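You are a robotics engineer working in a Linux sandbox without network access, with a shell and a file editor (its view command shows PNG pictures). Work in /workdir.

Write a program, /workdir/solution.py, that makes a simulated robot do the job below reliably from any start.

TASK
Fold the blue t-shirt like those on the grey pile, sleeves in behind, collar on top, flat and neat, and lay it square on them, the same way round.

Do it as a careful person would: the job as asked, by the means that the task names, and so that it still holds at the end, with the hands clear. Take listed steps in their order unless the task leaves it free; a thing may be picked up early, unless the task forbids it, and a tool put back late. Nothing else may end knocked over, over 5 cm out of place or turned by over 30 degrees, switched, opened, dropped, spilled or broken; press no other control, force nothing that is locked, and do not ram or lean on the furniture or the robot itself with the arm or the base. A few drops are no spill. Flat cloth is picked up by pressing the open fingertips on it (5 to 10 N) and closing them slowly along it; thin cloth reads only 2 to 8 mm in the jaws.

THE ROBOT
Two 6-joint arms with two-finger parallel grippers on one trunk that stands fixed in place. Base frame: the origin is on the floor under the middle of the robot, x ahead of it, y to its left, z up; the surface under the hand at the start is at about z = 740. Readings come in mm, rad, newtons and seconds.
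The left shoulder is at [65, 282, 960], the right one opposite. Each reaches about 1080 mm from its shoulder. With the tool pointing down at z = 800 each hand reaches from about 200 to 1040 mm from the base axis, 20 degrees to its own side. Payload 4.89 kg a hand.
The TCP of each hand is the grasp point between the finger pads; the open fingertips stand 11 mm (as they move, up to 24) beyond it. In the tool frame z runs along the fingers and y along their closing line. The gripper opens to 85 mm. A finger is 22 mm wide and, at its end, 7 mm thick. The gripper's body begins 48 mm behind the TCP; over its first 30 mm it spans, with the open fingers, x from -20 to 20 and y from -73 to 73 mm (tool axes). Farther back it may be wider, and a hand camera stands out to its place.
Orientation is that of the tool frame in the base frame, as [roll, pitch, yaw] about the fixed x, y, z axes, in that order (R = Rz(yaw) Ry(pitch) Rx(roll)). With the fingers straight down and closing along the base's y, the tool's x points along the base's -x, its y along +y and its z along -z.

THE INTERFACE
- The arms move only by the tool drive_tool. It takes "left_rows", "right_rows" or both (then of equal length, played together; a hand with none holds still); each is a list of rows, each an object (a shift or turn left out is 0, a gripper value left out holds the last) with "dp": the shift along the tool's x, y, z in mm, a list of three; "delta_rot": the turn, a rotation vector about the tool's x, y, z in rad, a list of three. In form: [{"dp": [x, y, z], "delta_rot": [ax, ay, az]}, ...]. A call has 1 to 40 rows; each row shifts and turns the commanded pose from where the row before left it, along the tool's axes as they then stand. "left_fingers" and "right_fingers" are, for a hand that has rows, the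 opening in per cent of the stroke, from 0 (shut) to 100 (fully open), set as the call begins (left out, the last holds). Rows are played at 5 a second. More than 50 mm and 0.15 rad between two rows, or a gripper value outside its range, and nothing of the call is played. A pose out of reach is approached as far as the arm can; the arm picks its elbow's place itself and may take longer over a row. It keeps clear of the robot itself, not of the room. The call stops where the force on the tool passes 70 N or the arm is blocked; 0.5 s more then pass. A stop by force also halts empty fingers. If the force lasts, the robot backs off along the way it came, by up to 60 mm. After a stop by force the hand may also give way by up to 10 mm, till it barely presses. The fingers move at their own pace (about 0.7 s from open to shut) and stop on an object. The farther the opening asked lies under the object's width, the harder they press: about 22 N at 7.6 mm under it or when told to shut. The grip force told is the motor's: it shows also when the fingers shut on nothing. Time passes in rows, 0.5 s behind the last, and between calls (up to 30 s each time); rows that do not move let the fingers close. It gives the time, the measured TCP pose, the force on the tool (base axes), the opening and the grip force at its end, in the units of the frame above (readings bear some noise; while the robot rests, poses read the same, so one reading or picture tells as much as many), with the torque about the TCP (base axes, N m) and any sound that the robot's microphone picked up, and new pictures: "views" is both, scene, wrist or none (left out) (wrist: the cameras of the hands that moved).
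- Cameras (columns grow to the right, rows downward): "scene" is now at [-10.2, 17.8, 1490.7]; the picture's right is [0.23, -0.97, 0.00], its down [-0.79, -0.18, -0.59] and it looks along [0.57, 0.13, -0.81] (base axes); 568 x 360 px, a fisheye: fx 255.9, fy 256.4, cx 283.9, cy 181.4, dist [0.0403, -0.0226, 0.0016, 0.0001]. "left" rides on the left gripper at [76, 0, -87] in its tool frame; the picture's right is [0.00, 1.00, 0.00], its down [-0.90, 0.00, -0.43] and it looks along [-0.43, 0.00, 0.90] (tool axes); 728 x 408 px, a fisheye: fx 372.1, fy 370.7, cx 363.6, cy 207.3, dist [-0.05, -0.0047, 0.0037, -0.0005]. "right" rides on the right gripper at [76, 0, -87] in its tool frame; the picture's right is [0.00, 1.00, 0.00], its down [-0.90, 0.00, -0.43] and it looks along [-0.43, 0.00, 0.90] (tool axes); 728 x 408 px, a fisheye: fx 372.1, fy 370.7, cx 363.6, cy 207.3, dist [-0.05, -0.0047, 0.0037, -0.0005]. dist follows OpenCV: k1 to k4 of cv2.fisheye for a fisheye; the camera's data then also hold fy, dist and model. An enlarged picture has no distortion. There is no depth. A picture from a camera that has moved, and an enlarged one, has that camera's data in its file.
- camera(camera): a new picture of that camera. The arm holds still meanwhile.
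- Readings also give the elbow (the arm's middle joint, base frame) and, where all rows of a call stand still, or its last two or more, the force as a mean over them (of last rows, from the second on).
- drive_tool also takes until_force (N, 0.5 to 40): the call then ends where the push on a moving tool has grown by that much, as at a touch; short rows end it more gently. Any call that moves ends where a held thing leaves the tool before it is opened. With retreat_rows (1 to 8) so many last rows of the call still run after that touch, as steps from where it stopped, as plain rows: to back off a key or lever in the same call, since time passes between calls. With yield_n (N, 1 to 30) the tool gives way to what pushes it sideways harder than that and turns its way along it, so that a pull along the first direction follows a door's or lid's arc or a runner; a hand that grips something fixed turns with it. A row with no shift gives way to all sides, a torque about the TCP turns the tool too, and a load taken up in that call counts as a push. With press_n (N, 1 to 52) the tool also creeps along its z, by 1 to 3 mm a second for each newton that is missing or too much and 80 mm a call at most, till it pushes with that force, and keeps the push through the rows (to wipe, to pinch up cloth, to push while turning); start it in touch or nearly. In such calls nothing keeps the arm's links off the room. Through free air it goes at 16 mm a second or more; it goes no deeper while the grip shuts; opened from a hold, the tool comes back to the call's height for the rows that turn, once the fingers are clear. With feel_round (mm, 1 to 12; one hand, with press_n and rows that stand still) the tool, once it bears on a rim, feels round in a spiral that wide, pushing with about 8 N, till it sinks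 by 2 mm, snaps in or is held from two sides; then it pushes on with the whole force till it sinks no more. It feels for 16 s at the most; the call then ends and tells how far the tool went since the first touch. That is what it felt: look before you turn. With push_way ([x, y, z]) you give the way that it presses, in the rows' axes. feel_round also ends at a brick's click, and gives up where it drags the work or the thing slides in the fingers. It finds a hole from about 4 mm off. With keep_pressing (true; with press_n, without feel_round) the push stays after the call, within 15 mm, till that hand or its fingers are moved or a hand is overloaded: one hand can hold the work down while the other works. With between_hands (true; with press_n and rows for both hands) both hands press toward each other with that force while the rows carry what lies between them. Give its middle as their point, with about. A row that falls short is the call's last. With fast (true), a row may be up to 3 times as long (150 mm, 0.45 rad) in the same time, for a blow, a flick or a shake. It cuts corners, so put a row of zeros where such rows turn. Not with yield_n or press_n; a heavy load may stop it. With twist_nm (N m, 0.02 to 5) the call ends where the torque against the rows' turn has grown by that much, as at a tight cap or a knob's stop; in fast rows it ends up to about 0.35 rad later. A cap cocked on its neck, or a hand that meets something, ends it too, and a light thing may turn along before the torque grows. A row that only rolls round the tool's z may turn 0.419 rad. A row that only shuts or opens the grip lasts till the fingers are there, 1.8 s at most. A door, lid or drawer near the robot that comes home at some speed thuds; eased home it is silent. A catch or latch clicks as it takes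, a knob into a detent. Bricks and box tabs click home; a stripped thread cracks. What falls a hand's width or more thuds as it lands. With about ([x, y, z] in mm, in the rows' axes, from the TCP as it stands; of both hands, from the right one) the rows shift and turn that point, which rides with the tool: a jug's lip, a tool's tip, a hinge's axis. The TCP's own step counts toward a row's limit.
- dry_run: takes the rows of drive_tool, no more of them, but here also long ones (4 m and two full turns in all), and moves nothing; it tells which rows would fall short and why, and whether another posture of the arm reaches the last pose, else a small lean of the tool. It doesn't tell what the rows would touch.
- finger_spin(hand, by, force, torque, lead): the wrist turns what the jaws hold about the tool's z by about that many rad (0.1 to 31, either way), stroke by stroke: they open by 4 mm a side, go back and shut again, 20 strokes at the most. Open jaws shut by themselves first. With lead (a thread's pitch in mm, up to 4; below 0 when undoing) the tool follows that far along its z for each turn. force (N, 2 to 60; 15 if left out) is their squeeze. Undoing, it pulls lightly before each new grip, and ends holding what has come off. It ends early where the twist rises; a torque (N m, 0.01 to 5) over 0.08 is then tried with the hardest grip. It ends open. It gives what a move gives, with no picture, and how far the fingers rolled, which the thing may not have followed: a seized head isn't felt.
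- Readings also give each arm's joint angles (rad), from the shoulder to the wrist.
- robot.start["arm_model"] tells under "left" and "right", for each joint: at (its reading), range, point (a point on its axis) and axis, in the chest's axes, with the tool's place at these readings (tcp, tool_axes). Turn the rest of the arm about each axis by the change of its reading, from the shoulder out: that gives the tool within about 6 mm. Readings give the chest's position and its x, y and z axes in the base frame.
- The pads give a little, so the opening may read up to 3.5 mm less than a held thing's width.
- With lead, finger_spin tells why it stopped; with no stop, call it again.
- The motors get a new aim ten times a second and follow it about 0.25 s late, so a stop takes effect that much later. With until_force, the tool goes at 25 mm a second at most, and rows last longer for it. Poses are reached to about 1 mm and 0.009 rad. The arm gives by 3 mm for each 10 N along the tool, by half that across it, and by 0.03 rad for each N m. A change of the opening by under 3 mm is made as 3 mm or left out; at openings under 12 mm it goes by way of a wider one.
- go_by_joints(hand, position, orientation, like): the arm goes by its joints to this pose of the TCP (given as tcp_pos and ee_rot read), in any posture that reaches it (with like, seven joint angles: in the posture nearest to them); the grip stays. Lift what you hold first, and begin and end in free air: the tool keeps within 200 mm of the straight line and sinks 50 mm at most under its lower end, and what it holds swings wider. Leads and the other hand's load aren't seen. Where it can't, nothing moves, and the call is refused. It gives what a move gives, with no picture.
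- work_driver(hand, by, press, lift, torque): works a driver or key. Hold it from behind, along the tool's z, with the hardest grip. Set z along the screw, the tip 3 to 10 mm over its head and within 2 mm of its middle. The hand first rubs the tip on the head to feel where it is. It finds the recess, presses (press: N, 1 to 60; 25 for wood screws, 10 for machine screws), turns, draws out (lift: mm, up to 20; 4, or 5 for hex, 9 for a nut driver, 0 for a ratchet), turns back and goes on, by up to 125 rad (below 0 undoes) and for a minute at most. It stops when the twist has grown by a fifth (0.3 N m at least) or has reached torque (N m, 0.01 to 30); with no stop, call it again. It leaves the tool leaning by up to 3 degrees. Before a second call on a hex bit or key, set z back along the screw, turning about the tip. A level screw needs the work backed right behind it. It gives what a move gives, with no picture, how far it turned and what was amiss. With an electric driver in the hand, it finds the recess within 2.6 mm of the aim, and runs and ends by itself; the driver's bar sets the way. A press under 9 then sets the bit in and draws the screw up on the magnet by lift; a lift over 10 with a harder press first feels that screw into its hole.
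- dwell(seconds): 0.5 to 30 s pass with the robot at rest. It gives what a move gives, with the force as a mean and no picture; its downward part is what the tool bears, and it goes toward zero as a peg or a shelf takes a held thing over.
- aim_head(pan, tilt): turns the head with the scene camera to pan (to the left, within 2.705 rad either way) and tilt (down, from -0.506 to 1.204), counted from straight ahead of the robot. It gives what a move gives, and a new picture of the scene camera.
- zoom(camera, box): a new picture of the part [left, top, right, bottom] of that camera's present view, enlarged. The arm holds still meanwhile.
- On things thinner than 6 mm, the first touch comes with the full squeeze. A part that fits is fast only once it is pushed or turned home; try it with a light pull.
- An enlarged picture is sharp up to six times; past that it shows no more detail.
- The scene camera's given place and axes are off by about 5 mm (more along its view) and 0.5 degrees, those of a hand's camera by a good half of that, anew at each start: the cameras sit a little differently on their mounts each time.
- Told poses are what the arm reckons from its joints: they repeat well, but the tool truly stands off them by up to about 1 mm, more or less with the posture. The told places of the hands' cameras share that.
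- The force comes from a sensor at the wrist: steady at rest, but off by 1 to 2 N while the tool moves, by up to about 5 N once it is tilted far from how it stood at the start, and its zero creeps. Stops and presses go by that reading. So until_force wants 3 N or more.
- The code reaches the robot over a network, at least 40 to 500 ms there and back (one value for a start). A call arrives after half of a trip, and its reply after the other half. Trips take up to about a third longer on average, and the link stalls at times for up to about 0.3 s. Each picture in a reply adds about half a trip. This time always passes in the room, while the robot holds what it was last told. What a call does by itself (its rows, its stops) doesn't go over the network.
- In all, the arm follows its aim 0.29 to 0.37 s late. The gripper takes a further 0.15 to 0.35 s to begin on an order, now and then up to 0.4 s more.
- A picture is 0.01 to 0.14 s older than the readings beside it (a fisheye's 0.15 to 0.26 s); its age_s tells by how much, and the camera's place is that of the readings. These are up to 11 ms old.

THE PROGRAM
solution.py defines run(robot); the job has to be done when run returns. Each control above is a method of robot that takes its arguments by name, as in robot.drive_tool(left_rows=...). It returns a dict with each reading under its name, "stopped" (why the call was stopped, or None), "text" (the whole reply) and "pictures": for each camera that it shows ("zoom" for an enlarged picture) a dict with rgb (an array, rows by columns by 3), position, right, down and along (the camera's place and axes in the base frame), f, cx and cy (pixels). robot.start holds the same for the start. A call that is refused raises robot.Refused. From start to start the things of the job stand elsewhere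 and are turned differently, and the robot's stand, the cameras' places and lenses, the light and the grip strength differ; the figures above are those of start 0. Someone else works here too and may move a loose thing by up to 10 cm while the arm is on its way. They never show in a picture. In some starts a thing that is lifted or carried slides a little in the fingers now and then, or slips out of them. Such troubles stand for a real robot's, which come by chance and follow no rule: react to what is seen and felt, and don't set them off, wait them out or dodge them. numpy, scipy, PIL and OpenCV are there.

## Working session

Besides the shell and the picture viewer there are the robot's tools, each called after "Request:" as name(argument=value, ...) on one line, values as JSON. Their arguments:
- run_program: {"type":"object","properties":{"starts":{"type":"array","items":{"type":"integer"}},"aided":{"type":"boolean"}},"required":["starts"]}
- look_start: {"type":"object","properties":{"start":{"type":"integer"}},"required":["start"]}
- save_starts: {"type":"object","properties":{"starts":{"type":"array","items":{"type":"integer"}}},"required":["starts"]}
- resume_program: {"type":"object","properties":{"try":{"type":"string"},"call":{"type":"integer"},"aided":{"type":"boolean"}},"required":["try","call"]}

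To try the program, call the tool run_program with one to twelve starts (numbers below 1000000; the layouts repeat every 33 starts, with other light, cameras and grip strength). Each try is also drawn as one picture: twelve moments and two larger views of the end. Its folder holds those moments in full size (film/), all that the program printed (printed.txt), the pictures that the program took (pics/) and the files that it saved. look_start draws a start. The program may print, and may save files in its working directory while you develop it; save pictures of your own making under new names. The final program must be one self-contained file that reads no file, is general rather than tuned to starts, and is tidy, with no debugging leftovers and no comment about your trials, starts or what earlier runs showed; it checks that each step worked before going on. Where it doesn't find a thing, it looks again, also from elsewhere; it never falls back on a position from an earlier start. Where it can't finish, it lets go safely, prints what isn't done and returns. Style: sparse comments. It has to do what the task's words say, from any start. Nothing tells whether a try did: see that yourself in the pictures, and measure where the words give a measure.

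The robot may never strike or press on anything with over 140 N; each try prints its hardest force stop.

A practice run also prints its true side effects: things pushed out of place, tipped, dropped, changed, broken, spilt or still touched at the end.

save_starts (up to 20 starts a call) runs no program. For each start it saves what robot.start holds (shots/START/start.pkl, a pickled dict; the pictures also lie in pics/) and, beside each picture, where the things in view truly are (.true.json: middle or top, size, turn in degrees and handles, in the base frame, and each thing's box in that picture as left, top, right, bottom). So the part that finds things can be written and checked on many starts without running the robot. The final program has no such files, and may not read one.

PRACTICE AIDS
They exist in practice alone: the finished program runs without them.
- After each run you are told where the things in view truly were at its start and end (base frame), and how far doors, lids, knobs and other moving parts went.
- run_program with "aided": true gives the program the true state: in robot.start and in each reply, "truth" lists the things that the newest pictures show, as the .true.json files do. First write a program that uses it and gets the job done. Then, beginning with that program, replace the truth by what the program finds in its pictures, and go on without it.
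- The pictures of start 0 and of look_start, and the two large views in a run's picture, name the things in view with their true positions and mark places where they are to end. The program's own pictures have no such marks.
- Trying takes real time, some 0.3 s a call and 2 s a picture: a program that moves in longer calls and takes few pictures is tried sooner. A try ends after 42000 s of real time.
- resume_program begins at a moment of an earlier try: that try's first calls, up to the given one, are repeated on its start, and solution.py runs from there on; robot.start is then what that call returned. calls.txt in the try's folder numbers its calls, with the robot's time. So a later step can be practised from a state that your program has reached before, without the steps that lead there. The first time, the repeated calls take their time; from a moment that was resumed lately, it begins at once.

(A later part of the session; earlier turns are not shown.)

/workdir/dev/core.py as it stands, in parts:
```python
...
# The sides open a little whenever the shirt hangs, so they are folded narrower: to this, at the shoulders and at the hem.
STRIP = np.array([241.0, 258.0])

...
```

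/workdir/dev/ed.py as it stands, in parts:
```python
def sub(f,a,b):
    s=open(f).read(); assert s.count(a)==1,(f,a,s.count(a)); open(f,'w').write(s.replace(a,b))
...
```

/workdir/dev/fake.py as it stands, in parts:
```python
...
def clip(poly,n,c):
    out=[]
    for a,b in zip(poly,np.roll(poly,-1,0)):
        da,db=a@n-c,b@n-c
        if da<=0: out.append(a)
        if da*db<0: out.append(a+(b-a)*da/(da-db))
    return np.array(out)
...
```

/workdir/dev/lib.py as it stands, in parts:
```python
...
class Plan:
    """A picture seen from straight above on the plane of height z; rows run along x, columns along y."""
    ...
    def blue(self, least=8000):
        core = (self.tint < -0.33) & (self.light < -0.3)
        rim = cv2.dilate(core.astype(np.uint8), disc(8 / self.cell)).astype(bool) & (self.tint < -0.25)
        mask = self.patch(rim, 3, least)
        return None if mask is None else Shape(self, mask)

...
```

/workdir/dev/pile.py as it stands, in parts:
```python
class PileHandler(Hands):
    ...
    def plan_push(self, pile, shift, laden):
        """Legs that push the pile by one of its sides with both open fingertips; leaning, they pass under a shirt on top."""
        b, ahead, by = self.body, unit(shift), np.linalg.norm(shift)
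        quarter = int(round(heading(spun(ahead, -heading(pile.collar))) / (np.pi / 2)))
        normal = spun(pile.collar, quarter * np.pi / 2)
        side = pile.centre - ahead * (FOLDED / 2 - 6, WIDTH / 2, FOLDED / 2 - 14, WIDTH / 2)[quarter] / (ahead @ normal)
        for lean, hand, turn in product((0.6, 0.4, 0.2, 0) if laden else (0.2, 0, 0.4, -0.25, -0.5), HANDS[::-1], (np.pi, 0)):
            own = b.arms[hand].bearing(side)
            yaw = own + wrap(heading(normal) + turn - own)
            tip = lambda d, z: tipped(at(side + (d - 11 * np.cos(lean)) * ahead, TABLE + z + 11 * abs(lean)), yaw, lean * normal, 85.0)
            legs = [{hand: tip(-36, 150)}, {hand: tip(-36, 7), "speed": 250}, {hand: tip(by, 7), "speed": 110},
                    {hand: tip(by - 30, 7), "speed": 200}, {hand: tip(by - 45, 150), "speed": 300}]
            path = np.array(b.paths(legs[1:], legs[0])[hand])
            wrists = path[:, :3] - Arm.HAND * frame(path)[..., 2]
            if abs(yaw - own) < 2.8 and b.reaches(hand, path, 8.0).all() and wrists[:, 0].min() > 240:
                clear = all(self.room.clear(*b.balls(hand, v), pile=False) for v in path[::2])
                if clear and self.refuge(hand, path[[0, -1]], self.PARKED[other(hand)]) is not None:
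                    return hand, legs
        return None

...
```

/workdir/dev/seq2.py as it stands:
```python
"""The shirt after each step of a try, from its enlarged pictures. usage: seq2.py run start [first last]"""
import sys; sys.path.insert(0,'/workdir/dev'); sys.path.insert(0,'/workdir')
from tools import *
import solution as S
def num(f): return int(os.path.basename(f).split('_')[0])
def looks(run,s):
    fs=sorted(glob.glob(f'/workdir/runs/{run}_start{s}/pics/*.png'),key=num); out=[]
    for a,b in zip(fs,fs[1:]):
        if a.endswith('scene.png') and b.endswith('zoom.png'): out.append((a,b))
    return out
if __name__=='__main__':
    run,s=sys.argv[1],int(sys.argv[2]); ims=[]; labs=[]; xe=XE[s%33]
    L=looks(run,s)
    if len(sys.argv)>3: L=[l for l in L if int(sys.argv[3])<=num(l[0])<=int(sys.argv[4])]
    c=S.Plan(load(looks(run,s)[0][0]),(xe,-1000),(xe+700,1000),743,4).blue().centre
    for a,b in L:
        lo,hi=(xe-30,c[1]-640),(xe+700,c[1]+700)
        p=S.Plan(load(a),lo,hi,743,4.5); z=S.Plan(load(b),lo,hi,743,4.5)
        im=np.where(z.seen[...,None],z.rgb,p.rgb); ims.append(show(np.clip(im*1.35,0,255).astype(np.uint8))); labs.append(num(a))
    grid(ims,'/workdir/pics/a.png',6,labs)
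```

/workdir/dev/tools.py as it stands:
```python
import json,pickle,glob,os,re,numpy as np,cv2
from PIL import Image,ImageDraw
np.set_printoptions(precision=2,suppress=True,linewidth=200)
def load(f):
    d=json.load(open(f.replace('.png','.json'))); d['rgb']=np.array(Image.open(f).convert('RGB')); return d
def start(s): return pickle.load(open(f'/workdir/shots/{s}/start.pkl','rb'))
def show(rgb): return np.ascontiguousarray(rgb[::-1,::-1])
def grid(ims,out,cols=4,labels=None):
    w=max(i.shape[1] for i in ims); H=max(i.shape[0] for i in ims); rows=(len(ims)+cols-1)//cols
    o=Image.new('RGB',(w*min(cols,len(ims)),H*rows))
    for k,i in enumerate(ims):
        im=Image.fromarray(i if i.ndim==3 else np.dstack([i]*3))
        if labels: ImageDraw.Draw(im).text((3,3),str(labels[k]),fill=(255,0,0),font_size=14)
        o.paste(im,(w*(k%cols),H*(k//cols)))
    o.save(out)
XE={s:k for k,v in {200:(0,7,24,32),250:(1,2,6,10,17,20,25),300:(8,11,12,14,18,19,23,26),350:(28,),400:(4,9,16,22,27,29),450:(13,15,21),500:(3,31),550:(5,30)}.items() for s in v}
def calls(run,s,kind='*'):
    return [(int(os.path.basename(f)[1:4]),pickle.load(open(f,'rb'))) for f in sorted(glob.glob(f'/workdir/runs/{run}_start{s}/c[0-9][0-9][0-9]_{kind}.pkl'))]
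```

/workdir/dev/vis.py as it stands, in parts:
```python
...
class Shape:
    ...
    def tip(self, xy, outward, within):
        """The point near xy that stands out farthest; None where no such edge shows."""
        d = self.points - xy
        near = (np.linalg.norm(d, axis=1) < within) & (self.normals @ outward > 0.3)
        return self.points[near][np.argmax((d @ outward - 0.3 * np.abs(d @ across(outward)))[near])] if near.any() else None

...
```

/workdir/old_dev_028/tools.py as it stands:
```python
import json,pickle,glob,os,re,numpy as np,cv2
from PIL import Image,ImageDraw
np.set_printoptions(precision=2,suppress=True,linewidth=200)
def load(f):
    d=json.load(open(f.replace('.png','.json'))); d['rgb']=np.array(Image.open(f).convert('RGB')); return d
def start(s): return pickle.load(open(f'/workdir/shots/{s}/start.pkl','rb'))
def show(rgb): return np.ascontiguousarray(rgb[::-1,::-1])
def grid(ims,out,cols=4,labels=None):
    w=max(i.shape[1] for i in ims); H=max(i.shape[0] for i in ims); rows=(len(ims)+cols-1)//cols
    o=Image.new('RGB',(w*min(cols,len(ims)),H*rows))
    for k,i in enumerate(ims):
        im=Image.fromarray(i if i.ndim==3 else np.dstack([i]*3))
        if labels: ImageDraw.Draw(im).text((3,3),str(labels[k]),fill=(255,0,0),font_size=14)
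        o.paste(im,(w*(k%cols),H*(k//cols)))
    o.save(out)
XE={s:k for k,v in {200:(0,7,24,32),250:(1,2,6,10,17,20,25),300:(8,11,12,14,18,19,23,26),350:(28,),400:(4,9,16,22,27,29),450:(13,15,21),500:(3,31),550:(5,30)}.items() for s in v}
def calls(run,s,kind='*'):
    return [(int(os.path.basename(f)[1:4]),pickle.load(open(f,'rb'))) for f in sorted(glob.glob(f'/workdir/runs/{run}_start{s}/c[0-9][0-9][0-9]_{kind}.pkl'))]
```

```bash
cd /workdir && sed -n 80,140p dev/fake.py | cut -c1-260; cat dev/ed.py; cat dev/clean.py; grep -n "log(\|snap(\|top(" dev/job.py | cut -c1-140 | head -40
```

```text
                    q,sp=s.arms[h].solve(p,R); q0=s.arms[h].solve(np.array(s.st[h+'_tcp_pos']),Ro.from_euler('xyz',s.st[h+'_ee_rot']).as_matrix())[0]
                    if sp<-3 or np.any(q<s.arms[h].range[:,0]-.03) or np.any(q>s.arms[h].range[:,1]+.03) or np.abs(q-q0).max()>2: s.notes.append(f'{s.stage}: unreachable {h} {p.round()} {s.arms[h].solve(p,R)[0].round(2)} {s.arms[h].solve(p,R)[1]:.0f}')
                    s.st[h+'_tcp_pos']=p.round(1).tolist(); s.st[h+'_ee_rot']=Ro.from_matrix(R).as_euler('xyz').tolist()
                    tp=p+11*R[:,2]
                    if not s.grip and tp[2]<765 and s.st[h+'_gripper_width']>80:
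                        c=way(np.radians(s.pile[2]+90)); d=tp[:2]-s.pile[:2]; q=np.array([d@c,d@across(c)]); pen=np.array([183 if q[0]>0 else 191,154])-abs(q)
                        if pen.min()>0:
                            k=np.argmin(pen); sh=-np.sign(q[k])*pen[k]*(c,across(c))[k]; mv=unit((R@r['dp'])[:2]); sh=mv*(sh@sh)/(mv@sh) if mv@unit(sh)>.9 else sh; s.pile=(*(s.pile[:2]+sh),s.pile[2]); s.path+='.'*(s.path[-1:]!='.')
                            if s.stage=='placed': s.poly=s.poly+sh
                    if h in s.grip and p[2]>s.top-5: s.high=s.tip(h); s.top=max(s.top,p[2])
                B[h]=s.arms[h].balls(p,R)
                if (B[h][0][:,0]+B[h][1]).max()>s.xe+695: s.notes.append(f'{s.stage}: WALL {h}')
            (a,ra),(b,rb)=B.values(); g=(np.linalg.norm(a[:,None]-b[None],axis=2)-ra[:,None]-rb).min()
            if g<0: s.notes.append(f'{s.stage}: ARMS {g:.0f} {s.tip(HANDS[0]).round()} {s.tip(HANDS[1]).round()}')
            if kw.get('until_force',99)<9 and np.linalg.norm(s.tip('left')-s.tip('right'))>(765 if s.stage=='line' else 590): s.st['stopped']='force'; break
        for h in HANDS:
            if h+'_fingers' in kw and kw.get(h+'_rows'):
                s.st[h+'_gripper_width']=max(6,kw[h+'_fingers']*.85)
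                if kw[h+'_fingers']==0 and h not in s.grip: s.grip[h]=s.tip(h)
        for h in HANDS: s.st[h+'_force']=[0,0,7. if 'press_n' in kw else 0]
        s.st['clock']=round(s.st['clock']+.9+.2*n,1); pics={}
        if kw.get('views') in('scene','both'): pics['scene']=s.scene()
        if kw.get('views') in('wrist','both'):
            for h in HANDS:
                R=Ro.from_euler('xyz',s.st[h+'_ee_rot']).as_matrix(); pics[h]=s.draw(np.array(s.st[h+'_tcp_pos'])+R@[76,0,-87],R@[0,1,0],R@unit([-.9,0,-.43]),R@unit([-.43,0,.9]),330.,728,408)
        return s.reply(pics)
    def aim_head(s,pan,tilt): s.pan=pan; return s.reply({'scene':s.scene()})
    def camera(s,camera): return s.reply({'scene':s.scene()})
    def zoom(s,camera,box):
        p=s.scene(); ray=lambda u,v: unit(p['along']+p['right']*(u-284)/150+p['down']*(v-180)/150); C=[ray(box[i],box[j]) for i in(0,2) for j in(1,3)]; a=unit(sum(C))
        return s.reply({'zoom':s.scene(a,284/np.tan(max(np.arccos(c@a) for c in C)),568,568)})
if __name__=='__main__':
    V0=dict(getattr(S,'V',{}))
    for n in sys.argv[1:] or range(33):
        if V0: S.V.update(V0)
        F=Fake(int(n)); S.Job.shows_front=lambda self,p:F.front; o=io.StringIO(); t=time.time(); p0=np.array(F.pile); getattr(S,'_N',[0])[0]=0
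        if hasattr(S,'log'): S.log('START',n)
        try:
            with contextlib.redirect_stdout(o): S.run(F)
        except Exception: print(traceback.format_exc()[-200:])
        print(n,F.xe,F.path,o.getvalue().strip().replace('\n','|').replace('The blue shirt lies folded on the pile','OK')[-110:],(F.pile-p0)[:2].round(),'clock',F.st['clock'],f'cpu {time.time()-t:.0f}',len(F.notes),F.notes[:1] or '')
def sub(f,a,b):
    s=open(f).read(); assert s.count(a)==1,(f,a,s.count(a)); open(f,'w').write(s.replace(a,b))
def cut(f,a,b,new):
    s=open(f).read(); i=s.index(a); j=s.index(b,i) if b else len(s); open(f,'w').write(s[:i]+new+s[j:])
"""Builds the final solution.py: the dev sources without their logging."""
import re,ast
s=''.join(open(f'/workdir/dev/{n}.py').read() for n in 'core body vis room prim pile job main'.split())
drop=set()
for n in ast.walk(ast.parse(s)):
    if isinstance(n,ast.Expr) and isinstance(n.value,ast.Call) and getattr(n.value.func,'id','') in ('log','snap','top'): drop|=set(range(n.lineno,n.end_lineno+1))
s=''.join(l for k,l in enumerate(s.splitlines(True),1) if k not in drop)
ast.parse(s); assert not re.search(r"\b(log|snap|V)[(\[]",s.replace('np.log','')); open('/workdir/solution.py','w').write(s); print(len(s.splitlines()),'lines; longest',max(map(len,s.splitlines())))
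29:        snap(self, 'look')
33:        log('   seam', round(pattern.neck_seam(self.room.zoom), 2))
134:                        log('   lay', going, round(cost), *ends.values(), 'back', round(back), 'lean', *[np.hypot(*l[h][4:]).round(1) fo
155:            log('   span', round(span))
201:            log('   side', side, 'flip', flip, 'top', top, 'going', going, holds.round().tolist())
259:                    log('   tuck', *[s.xy for s in spots], hands)
278:            log('   widths', side, pattern.widths(side).round().astype(int), pattern.lies_open(side))
330:            log('   OUT OF REACH')
333:        log('   carry', *[s.xy.round() for s in spots.values()], place.centre.round(), place.collar, plan.keywords['peel'], *[legs[k][h]
336:        log('   held', *[self.body.read(h, "gripper_width") for h in HANDS])
375:        top(self, packet)
399:        log('   uncovered', shift.round())
404:        log('PLACED', 'edges', edges.round(), 'ang', round(np.degrees(wrap(heading(packet.collar) - heading(self.room.pile.collar))), 1)
412:        log('   expected', self.expected, pattern.origin, pattern.angle)
414:        snap(self, 'fit', pattern)
415:        log('   merit', round(pattern.quality, 2), 'area', round(shirt.area / 1000))
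474:                        log('REDO', fault)
482:                    log('   uncovered', self.uncovered(packet.shape).round())
491:                log('AGAIN', trouble, *([] if isinstance(trouble, Again) else ['CRASH', __import__('traceback').format_exc()]))
```

```bash
cd /workdir && cat > /tmp/v.py <<'EOF'
import sys; sys.path.insert(0,'/workdir/dev'); sys.path.insert(0,'/workdir')
from replay import *
ims=[];labs=[]
def top(b,c,hx,hy,cell):
    pl=S.Plan(load(b),c-[hx,hy],c+[hx,hy],745,cell); sh=pl.blue(); g=pl.rgb.astype(float).mean(2); m=np.median(g[sh.mask])
    return show(np.dstack([np.clip((g/m-1)*200+130,0,255).astype(np.uint8)]*3))
for n in (103,106,112,119,122,127,129,130):
    L=looks('028',n); xe=XE[n%33]
    for a,b in L[2:5]:
        sh=S.Plan(load(b),(xe,-1000),(xe+700,1000),746,4).blue(); c=(sh.inside.min(0)+sh.inside.max(0))/2
        ims.append(top(b,c,170,430,1.4)); labs.append(f'{n} {num(a)}')
grid(ims,'/workdir/pics/a.png',3,labs)
EOF
python /tmp/v.py
```

```text
(no output)
```

View /workdir/pics/a.png

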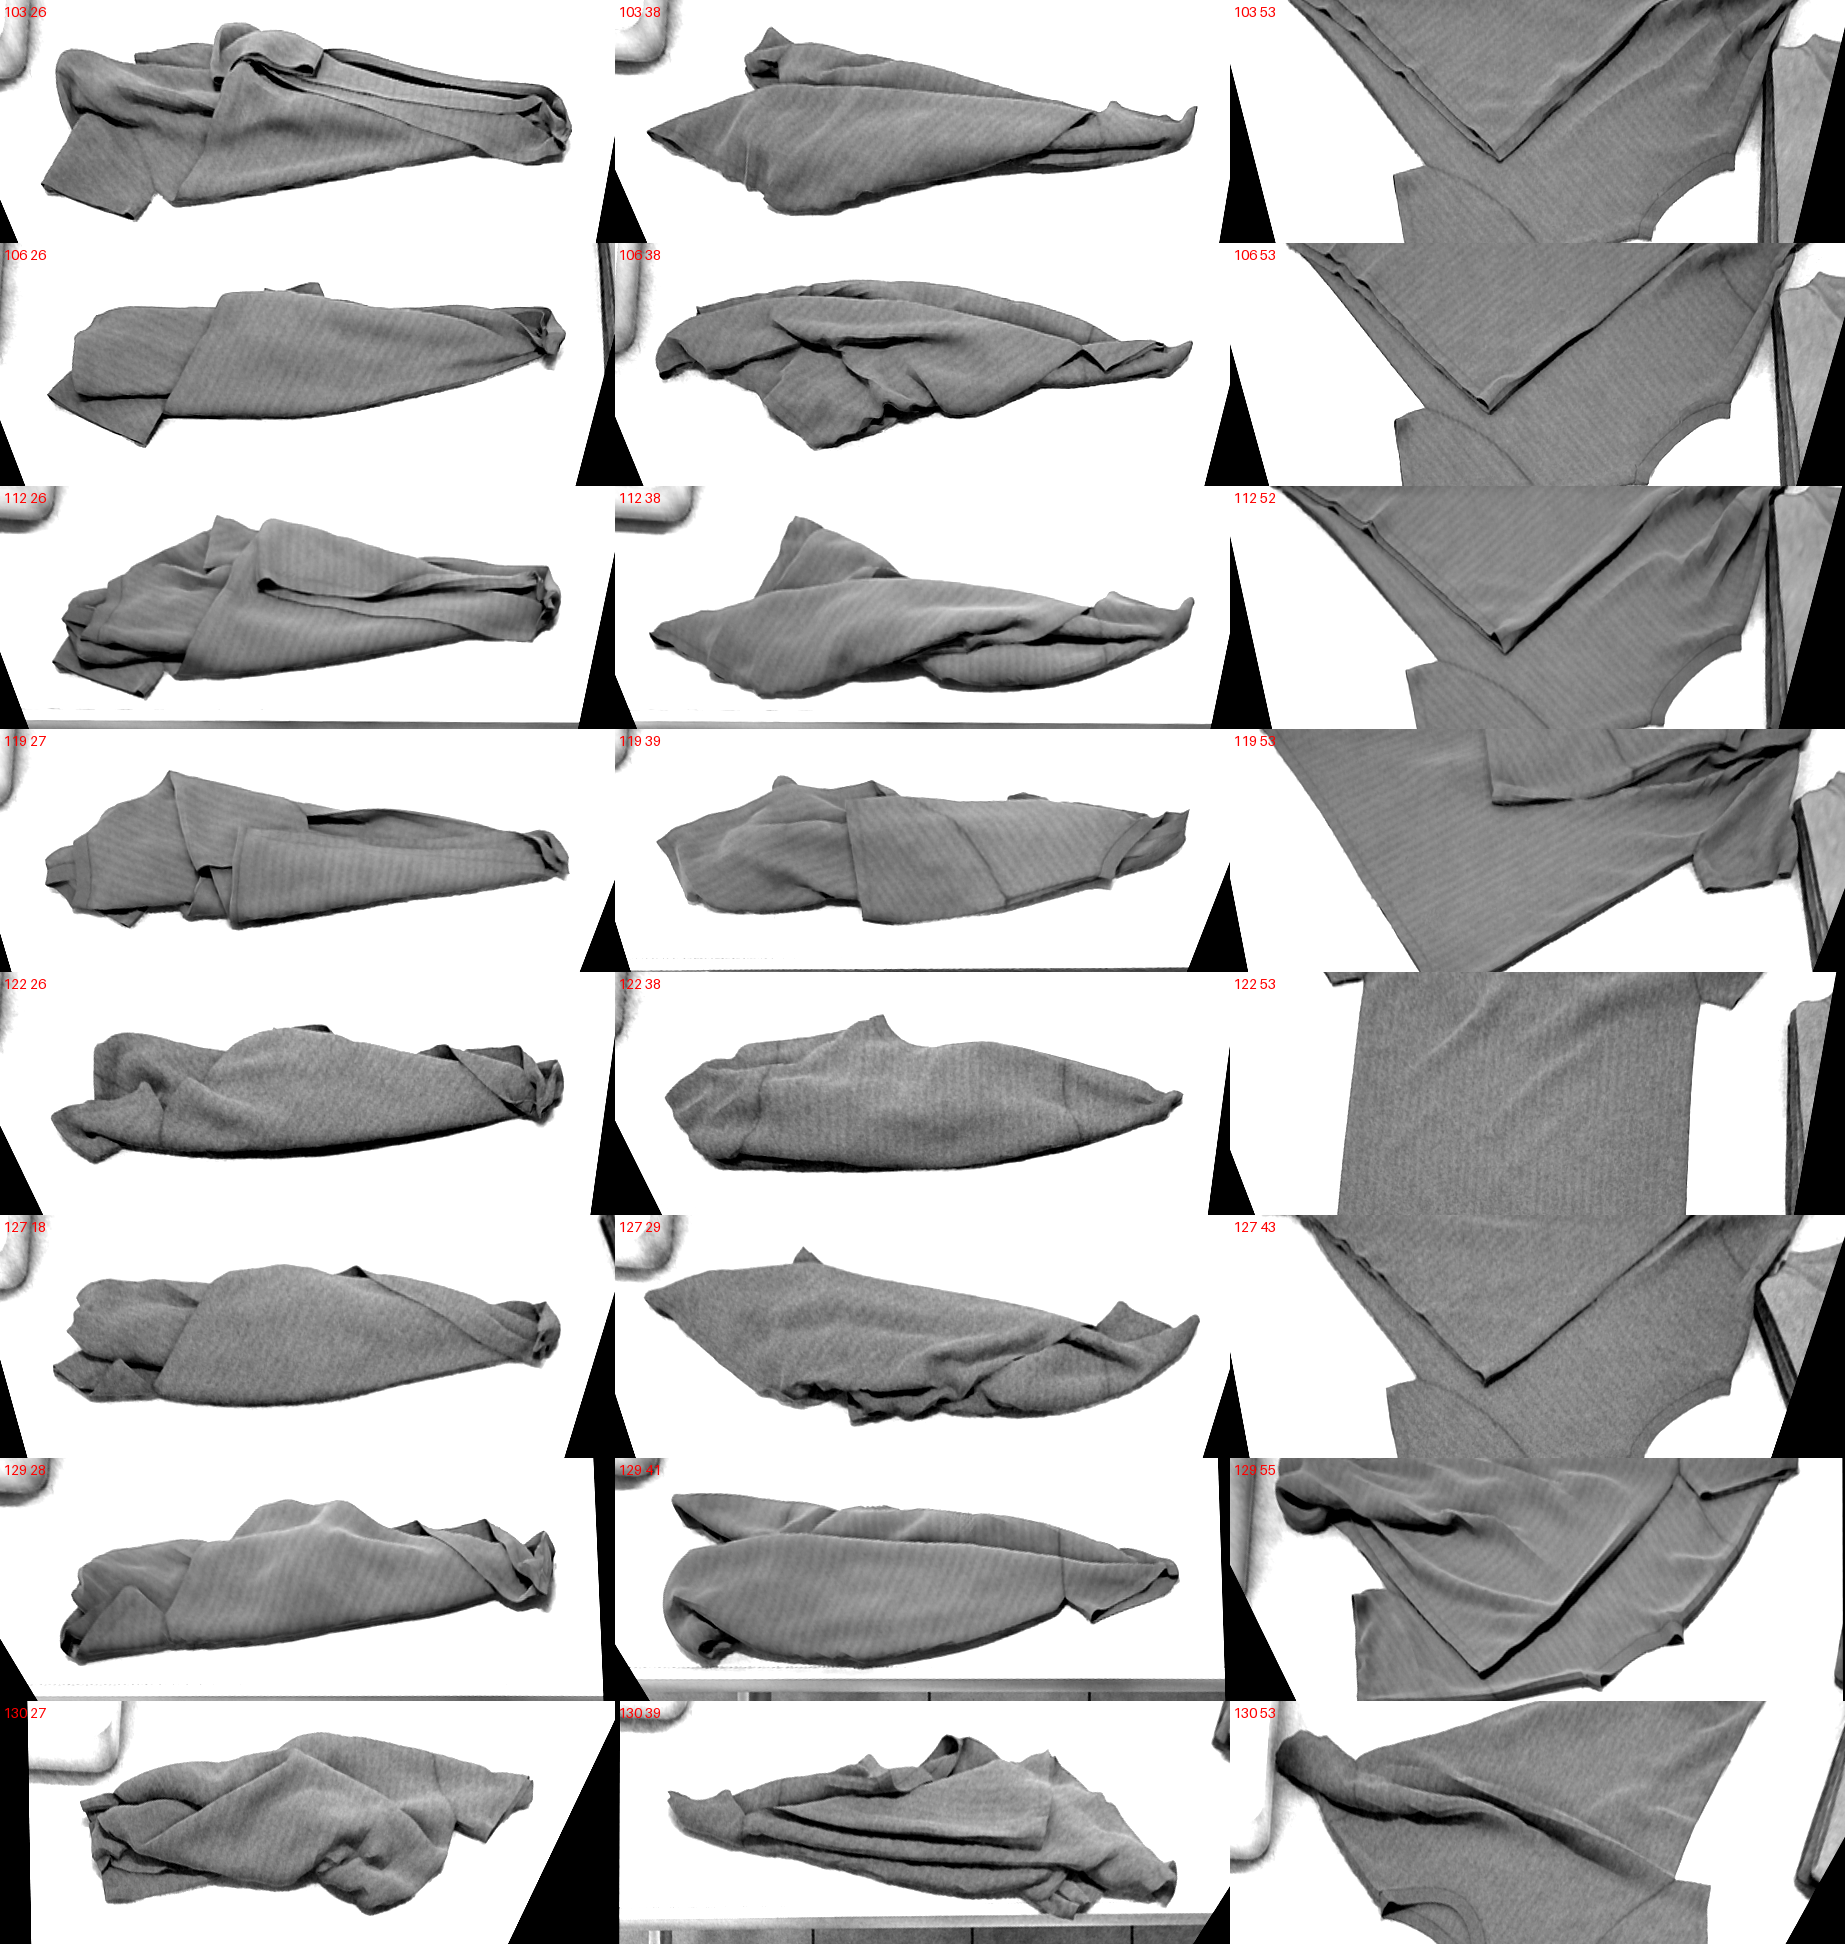

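```bash
cd /workdir/dev && python - <<'EOF'
from ed import *
sub('core.py','STRIP = np.array([241.0, 258.0])','STRIP = np.array([232.0, 274.0])')
sub('pile.py','(0.6, 0.4, 0.2, 0) if laden else (0.2, 0, 0.4, -0.25, -0.5)','(0.27, 0.12, 0.38, 0) if laden else (0.2, 0, 0.38, -0.25, -0.5, -0.7)')
sub('pile.py','''{hand: tip(-36, 7), "speed": 250}, {hand: tip(by, 7), "speed": 110},
                    {hand: tip(by - 30, 7), "speed": 200}''','''{hand: tip(-36, 5), "speed": 250}, {hand: tip(by, 5), "speed": 110},
                    {hand: tip(by - 30, 5), "speed": 200}''')
sub('pile.py','"""Legs that push the pile by one of its sides with both open fingertips; leaning, they pass under a shirt on top."""',
 '"""Legs that push the pile by one side of its lowest shirt with both open fingertips."""')
EOF
grep -n "def sharpness" -A4 vis.py; grep -n "def corner" -A7 vis.py; grep -n "def misplaced" -A5 prim.py; grep -n "def spread" -A30 job.py; sed -n '/def fold(self)/,/def recover/p' job.py
```

```text
124:    def sharpness(self, points, radius=50):
125-        kernel = disc(radius / self.plan.cell).astype(np.float32)
126-        return 1 - 2 * self.plan.read(cv2.filter2D(self.mask.astype(np.float32), -1, kernel / kernel.sum()), points)
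127-
128-    def inward(self, tip, radius=50):
207:    def corners(self):
208-        return self.at(np.array([1, 1, -1, -1]) * WIDTH / 2, np.array([1, -1, -1, 1]) * (FOLDED / 2 - 8))
209-
210-    def moved(self, by):
211-        return Place(self.centre + by, self.collar)
212-
213-
214-class Folded(Place):
--
314:    def corner(self):
315-        """A corner of the hem or of a sleeve that shows in the silhouette, if there is one."""
316-        for xy in np.vstack([HALF[[9, 6]], HALF[[9, 6]] * [1, -1]]):
317-            if self.share(xy[0] + np.array([-60, 60]), xy[1] + np.array([-60, 60]), 16) > 0.75:
318-                return self.at(*xy)
319-        return None
320-
321-    def lies_open(self, side, hem=32):
190:    def misplaced(self, picture, shape, spot):
191-        """By how much the spot has to shift, as a hand camera sees the cloth; None if it looks different."""
192-        seen = Plan(picture, spot.xy - 400, spot.xy + 400, shape.plan.z, part=0.56).blue(400)
193-        if seen is None:
194-            return None
195-        if spot.outward is not None:
408:    def spread(self):
409-        """One step toward a shirt that lies front up with both sides folded under; returns whether that was the last."""
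410-        shirt, pattern = self.shirt, Pattern(self.shirt, self.room.near, self.expected)
411-        corner, lined = self.corner, self.lined
412-        log('   expected', self.expected, pattern.origin, pattern.angle)
413-        self.corner, self.lined, self.expected = None, False, None
414-        snap(self, 'fit', pattern)
415-        log('   merit', round(pattern.quality, 2), 'area', round(shirt.area / 1000))
416-        if pattern.quality > 0.28 and shirt.area > 140e3 and self.misses < 3:
417-            self.sides += 1
418-            front, first = self.shows_front(pattern), self.folded_side(pattern)
419-            if front and first and abs(pattern.down[1]) > 0.9 and self.fold_second(pattern, first):
420-                return True
421-            if front and self.sides < 11 and self.fold_first(pattern):
422-                return False
423-            if self.sides < 8 and (self.lay_again(pattern, not front) or self.lay_again(pattern, front)):
424-                return False
425-            corner = pattern.corner() if corner is None else corner
426-        self.sides = 0
427-        try:
428-            if not (lined and self.misses < 2 and self.by_ends()):
429-                self.line_out(corner)
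430-        except Again:
431-            if not self.lifted_off():
432-                self.corner, self.lined = corner, lined
433-            raise
434-        return False
435-
436-    def lifted_off(self):
437-        return [h for h in self.holding if self.body.now[h][2] > TABLE + 150]
438-
    def fold(self):
        """Goes by what the shirt looks like after each step, and spreads it anew where a fold went wrong.

        Returns what is left undone, if anything.
        """
        stage, lays = "heap", 0
        for left in range(self.STEPS, 0, -1):
            try:
                if self.misses:
                    self.recover()
                if stage == "heap":
                    if self.home is None:
                        self.find_pile()
                    if self.misses < 3:
                        self.make_room(self.on_pile(self.shirt))
                    self.look()
                    stage, lays = "loose", 0
                elif stage == "loose":
                    stage = "strip" if self.spread() else "loose"
                elif stage == "strip":
                    strip = self.misses < 5 and self.strip()
                    stage = "folded" if strip and self.fold_across(strip) else "loose"
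                elif stage == "folded":
                    on_pile = self.on_pile(self.shirt)
                    packet, fault = self.packet(PILE_TOP + 8) if on_pile else self.packet(TABLE + 8, WIDTH - 10, 3)
                    off = on_pile and self.off_pile(packet) > 21
                    if on_pile and (not (fault or off) or left < self.REFOLD):
                        self.overlay = packet.centre - self.room.pile.centre
                        stage, flaw = "stacked", fault or off and "it does not lie square on the pile"
                    elif (fault and left >= self.REFOLD) or lays > 2 or self.misses > 4 or not self.stack(packet, on_pile):
                        print("Folding anew:", fault or "it cannot be laid square on the pile")
                        log('REDO', fault)
                        stage = "heap"
                    else:
                        lays += 1
                else:
                    self.slide(self.home.centre, laden=True)
                    self.look(z=PILE_TOP + 12)
                    packet, fault = self.packet(PILE_TOP + 8, slack=14)
                    log('   uncovered', self.uncovered(packet.shape).round())
                    if np.linalg.norm(self.uncovered(packet.shape)) > 30:
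                        fault = "it has slid on the pile"
                    if not fault or left < self.REFOLD:
                        return flaw or fault
                    print("Folding anew:", fault)
                    stage = "heap"
                self.misses = 0
            except (Again, ValueError, self.robot.Refused) as trouble:
                log('AGAIN', trouble, *([] if isinstance(trouble, Again) else ['CRASH', __import__('traceback').format_exc()]))
                print("Trying again:", trouble)
                self.misses += 1
        return "it could not be folded and laid on the pile"

    def recover(self):
```

```bash
cd /workdir && ls && ls dev && wc -l dev/*.py solution.py
```

```text
dev
old_dev_009
old_dev_023
old_dev_025
old_dev_026
old_dev_027
old_dev_028
pics
runs
shots
solution.py
start0
allfake.sh
big.py
body.py
cal.py
cal2.py
ch.py
chain.py
clean.py
cmpv.py
cmpv2.py
cmpv3.py
col.py
cor.py
core.py
dbg.py
dry.py
e.py
e2.py
e3.py
e4.py
e5.py
e6.py
e7.py
e8.py
ed.py
ends.py
face.py
fake.py
fake2.py
ff.py
first.py
flare.py
fview.py
gf.py
grip.py
hang.py
held.py
job.py
knee.py
layouts.json
lg.sh
lib.py
lib_old.py
main.py
map.py
mk.sh
mont.py
moved.py
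overs.py
pick.py
pile.py
piles.py
pin.py
pins.py
plans.py
prim.py
prior.py
refake.py
refit.py
replan.py
replay.py
res.py
room.py
second.py
seq.py
seq2.py
sides.py
stats.py
stats2.py
t30.py
tint.py
tools.py
tops.py
tops2.py
tr.py
try.sh
tucks.py
unc.py
unc2.py
vis.py
why.py
why2.py
why3.py
why4.py
x1.py
x2.py
x3.py
xbase.py
    14 dev/big.py
   107 dev/body.py
    14 dev/cal.py
    14 dev/cal2.py
    19 dev/ch.py
    42 dev/chain.py
     8 dev/clean.py
    20 dev/cmpv.py
    14 dev/cmpv2.py
    10 dev/cmpv3.py
    12 dev/col.py
    10 dev/cor.py
   131 dev/core.py
    44 dev/dbg.py
    10 dev/dry.py
     8 dev/e.py
    23 dev/e2.py
    64 dev/e3.py
    11 dev/e4.py
    25 dev/e5.py
    18 dev/e6.py
    17 dev/e7.py
    14 dev/e8.py
     4 dev/ed.py
    14 dev/ends.py
    14 dev/face.py
   120 dev/fake.py
   120 dev/fake2.py
    20 dev/ff.py
    33 dev/first.py
    20 dev/flare.py
    19 dev/fview.py
    17 dev/gf.py
    11 dev/grip.py
    11 dev/hang.py
    23 dev/held.py
   529 dev/job.py
    13 dev/knee.py
  1617 dev/lib.py
  1474 dev/lib_old.py
    12 dev/main.py
    10 dev/map.py
    13 dev/mont.py
    24 dev/moved.py
    24 dev/overs.py
    13 dev/pick.py
   187 dev/pile.py
    16 dev/piles.py
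     8 dev/pin.py
    17 dev/pins.py
    13 dev/plans.py
   220 dev/prim.py
    14 dev/prior.py
    29 dev/refake.py
    16 dev/refit.py
    13 dev/replan.py
    40 dev/replay.py
    10 dev/res.py
   101 dev/room.py
    26 dev/second.py
    15 dev/seq.py
    20 dev/seq2.py
    18 dev/sides.py
    20 dev/stats.py
    15 dev/stats2.py
    11 dev/t30.py
    11 dev/tint.py
    18 dev/tools.py
     8 dev/tops.py
     9 dev/tops2.py
    11 dev/tr.py
    12 dev/tucks.py
    13 dev/unc.py
     8 dev/unc2.py
   341 dev/vis.py
    26 dev/why.py
    28 dev/why2.py
    18 dev/why3.py
    28 dev/why4.py
    14 dev/x1.py
    58 dev/x2.py
    18 dev/x3.py
    28 dev/xbase.py
  1602 solution.py
  7864 total
```

```bash
cd /workdir/dev && cat core.py body.py
```

```text
"""Folds the blue t-shirt like those on the grey pile and lays it square on them.

The heap is hung from its corners until it lies flat and front up. Both sides and then the lower half are folded under,
and the folded shirt is carried onto the pile, which is slid aside or into reach meanwhile and then put back.
Lengths are in mm, angles in rad and forces in N.
"""
from collections import namedtuple
from functools import partial
from itertools import islice, product

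import cv2
import numpy as np
from scipy import ndimage, spatial
from scipy.spatial.transform import Rotation

HANDS = ("left", "right")
SIDE = {"left": 1.0, "right": -1.0}
UP = np.array([0.0, 0.0, 1.0])
TABLE, PILE_TOP, TUB_TOP = 740.0, 779.0, 815.0
WIDTH, FOLDED = 286.0, 372.0
# The sides open a little whenever the shirt hangs, so they are folded narrower: to this, at the shoulders and at the hem.
STRIP = np.array([232.0, 274.0])


def unit(v):
    v = np.asarray(v, float)
    return v / max(np.linalg.norm(v), 1e-9)


def heading(v):
    return float(np.arctan2(v[1], v[0]))


def way(angle):
    return np.array([np.cos(angle), np.sin(angle)])


def across(v):
    return np.array([-v[1], v[0]])


def spun(points, angle):
    return np.asarray(points) @ np.array([way(angle), across(way(angle))])


def wrap(angle):
    return (angle + np.pi) % (2 * np.pi) - np.pi


def at(xy, z):
    return np.array([xy[0], xy[1], z], float)


def turn_between(a, b):
    return Rotation.from_matrix(a.T @ b).as_rotvec()


def other(hand):
    return "right" if hand == "left" else "left"


def dot(a, b):
    return np.sum(a * b, axis=-1)


def frame(v):
    """The tool's axes in one pose or many: fingers down, closing across the yaw, then leant along the lean vector."""
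    lean = Rotation.from_rotvec(v[..., [5, 4, 3]] * [1, -1, 0])
    return (lean * Rotation.from_rotvec(v[..., 3:4] * UP)).as_matrix() * [-1, 1, -1]


class Arm:
    """Closed-form kinematics of one arm, elbow up."""

    UPPER, FORE, OFFSET, WRIST, HAND = 425.0, 392.2, 134.0, 100.0, 242.0

    def __init__(self, hand, start):
        model = start["arm_model"][hand]
        self.side = SIDE[hand]
        self.base = np.array(model["point"][0]) + np.array(start["chest position"])
        self.range = np.array(model["range"])[[0, 1, 3, 4, 5, 6]] + [0.08, -0.08]
        # Folded any tighter, the arm meets its own base.
        self.range[1, 0], self.range[2, 1] = -0.75, 2.68

    def bearing(self, p):
        x, y = (np.asarray(p)[..., :2] - self.base[:2]).T
        return np.arctan2(y, x) + self.side * np.arcsin(np.minimum(1.0, self.OFFSET / np.hypot(x, y)))

    def solve(self, p, R):
        """Joint angles and the stretch that is left (mm, below 0 out of reach)."""
        x, z = R[..., 0], R[..., 2]
        wrist = p - self.HAND * z
        psi = self.bearing(wrist)
        e = np.stack([np.cos(psi), np.sin(psi), 0 * psi], -1)
        n = e[..., [1, 0, 2]] * [-1, 1, 0]
        a = np.cross(z, n)
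        a /= np.linalg.norm(a, axis=-1, keepdims=True) + 1e-9
        v = wrist - self.WRIST * a - self.base
        r, h = dot(v, e), v[..., 2]
        span = np.hypot(r, h)
        elbow = np.arccos(np.clip((span**2 - self.UPPER**2 - self.FORE**2) / (2 * self.UPPER * self.FORE), -1, 1))
        shoulder = np.arctan2(r, h) - np.arctan2(self.FORE * np.sin(elbow), self.UPPER + self.FORE * np.cos(elbow))
        pitch = shoulder + elbow - np.arctan2(-a[..., 2], dot(a, e))
        swing = np.arccos(np.clip(-self.side * dot(z, n), -1, 1))
        roll = self.side * np.arctan2(dot(np.cross(a, x), z), -dot(a, x))
        return np.stack([-self.side * psi, shoulder, elbow, pitch, swing, roll], -1), self.UPPER + self.FORE - span

    def reaches(self, v, spare=12.0):
        q, stretch = self.solve(v[..., :3], frame(v))
        inside = np.all((q > self.range[:, 0]) & (q < self.range[:, 1]), axis=-1)
        unwound = np.abs(self.side * v[..., 3] + q[..., 0] - q[..., 5]) < np.pi
        return inside & unwound & (stretch > spare) & (np.abs(np.sin(q[..., 4])) > 0.25)

    def balls(self, p, R):
        """Centres and radii of balls that cover the arm; the last one covers the fingers."""
        q, _ = self.solve(p, R)
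        psi = -self.side * q[0]
        e, inward = at(way(psi), 0), -self.side * at(way(psi + np.pi / 2), 0)
        elbow = self.base + self.UPPER * (np.sin(q[1]) * e + np.cos(q[1]) * UP)
        wrist = p - self.HAND * R[:, 2]
        a = unit(np.cross(R[:, 2], -self.side * inward))
        knuckle = wrist - self.WRIST * a
        fore = knuckle - self.OFFSET * inward
        links = [(self.base, self.base + 160 * inward, 70), (self.base + 138 * inward, elbow + 138 * inward, 48),
                 (elbow - 10 * inward, elbow + 160 * inward, 66),
                 (elbow, fore, 44), (fore - 20 * inward, knuckle, 46), (knuckle - 25 * a, wrist, 46),
                 (wrist - 25 * R[:, 2], p - 125 * R[:, 2], 46), (p + R @ [0, -15, -105], p + R @ [0, 15, -105], 42),
                 (p + R @ [0, -52, -66], p + R @ [0, 52, -66], 22),
                 (p + R @ [76, -8, -105], p + R @ [76, 8, -105], 32), (p + R @ [0, -36, -36], p + R @ [0, 36, -36], 19)]
        steps = [np.linspace(a, b, 2 + int(np.linalg.norm(b - a) / 45)) for a, b, _ in links]
        return np.vstack([*steps, p]), np.repeat([r for _, _, r in links] + [34], [len(s) for s in steps] + [1])


def pose(p, yaw, lean=(0.0, 0.0)):
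    """A hand's pose as x, y, z, yaw and the lean vector, which blend linearly along a path."""
    lean = np.asarray(lean, float)
    return np.concatenate([np.broadcast_to([*p, yaw], (*lean.shape[:-1], 4)), lean], -1)


def tip_length(opening):
    """How far the fingertips stand beyond the TCP."""
    return 57.0 * np.cos(np.arcsin(opening / 114.0 - 0.1045)) - 32.7


def tipped(tip, yaw, lean=(0.0, 0.0), opening=5.0):
    """The pose that has the fingertips at tip."""
    v = pose(tip, yaw, lean)
    v[..., :3] -= tip_length(opening) * frame(v)[..., 2]
    return v


def raised(poses, by):
    return {h: v + [0, 0, by, 0, 0, 0] for h, v in poses.items()}


def between(a, b):
    """The gap between two arms' balls; the robot keeps a wider berth round its upper arms."""
    first, second = (radii + 40 * (radii > 47) for radii in (a[1], b[1]))
    return float(np.min(spatial.distance.cdist(a[0], b[0]) - first[:, None] - second))


class Body:
    def __init__(self, robot):
        self.robot = robot
        self.state = robot.start
        self.arms = {h: Arm(h, robot.start) for h in HANDS}
        self.now = {h: self.measured(h, 0.0) for h in HANDS}

    def read(self, hand, name):
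        return np.array(self.state[f"{hand}_{name}"], float)

    def measured(self, hand, near_yaw):
        R = Rotation.from_euler("xyz", self.read(hand, "ee_rot")).as_matrix()
        lean = np.arccos(np.clip(-R[2, 2], -1, 1)) * unit(R[:2, 2])
        yaw = turn_between(R, frame(pose(np.zeros(3), 0.0, lean)))[2]
        return pose(self.read(hand, "tcp_pos"), near_yaw + wrap(yaw - near_yaw), lean)

    def reaches(self, hand, v, spare=12.0):
        return self.arms[hand].reaches(v, spare)

    def balls(self, hand, v):
        return self.arms[hand].balls(v[:3], frame(v))

    def gap(self, poses):
        return between(*(self.balls(h, poses[h]) for h in HANDS))

    def tip(self, hand):
        return self.now[hand][:3] + tip_length(5.0) * frame(self.now[hand])[:, 2]

    def rows(self, hand, path):
        p = self.read(hand, "tcp_pos")
        R = Rotation.from_euler("xyz", self.read(hand, "ee_rot")).as_matrix()
        rows = []
        for v in path:
            R1 = frame(v)
            rows.append({"dp": (R.T @ (v[:3] - p)).tolist(), "delta_rot": turn_between(R, R1).tolist()})
            p, R = v[:3], R1
        return rows

    def play(self, paths, **options):
        """Runs one pose a row; returns whether the hands got to the last."""
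        count = len(next(iter(paths.values())))
        for first in range(0, count, 40):
            rows = {h + "_rows": self.rows(h, path[first:first + 40]) for h, path in paths.items()}
            fast = any(np.linalg.norm(r["dp"]) > 49 or np.linalg.norm(r["delta_rot"]) > 0.148
                       for each in rows.values() for r in each)
            extra = dict(options, fast=True) if fast else dict(options)
            if first + 40 < count:
                extra.pop("views", None)
            self.state = self.robot.drive_tool(**rows, **extra)
            short = False
            for h, path in paths.items():
                aim = path[min(first + 40, count) - 1]
                seen = self.measured(h, min(path, key=lambda v: np.linalg.norm(v[:3] - self.read(h, "tcp_pos")))[3])
                off = np.linalg.norm(seen[:3] - aim[:3])
                self.now[h] = aim.copy() if off < 3 else seen
                short |= off > 14 and "press_n" not in options
            if self.state["stopped"] or short:
                return False
        return True

    def paths(self, legs, start=None):
        """Each leg maps hands to poses and may set its own speed (mm/s) or number of rows."""
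        hands = [h for h in HANDS if any(h in leg for leg in legs)]
        last = {h: (start or self.now)[h] for h in hands}
        paths = {h: [] for h in hands}
        for leg in legs:
            step = leg.get("speed", 600) / 5
            goal = {h: np.asarray(leg.get(h, last[h]), float) for h in hands}
            count = leg.get("rows", 1)
            for h in hands:
                d = goal[h] - last[h]
                swing = (abs(d[3]) + np.hypot(d[4], d[5])) / np.clip(step / 300, 0.13, 0.4)
                count = max(count, int(np.ceil(max(np.linalg.norm(d[:3]) / step, swing))))
            for h in hands:
                paths[h] += [last[h] + (goal[h] - last[h]) * (i + 1) / count for i in range(count)]
            last = goal
        return paths
```

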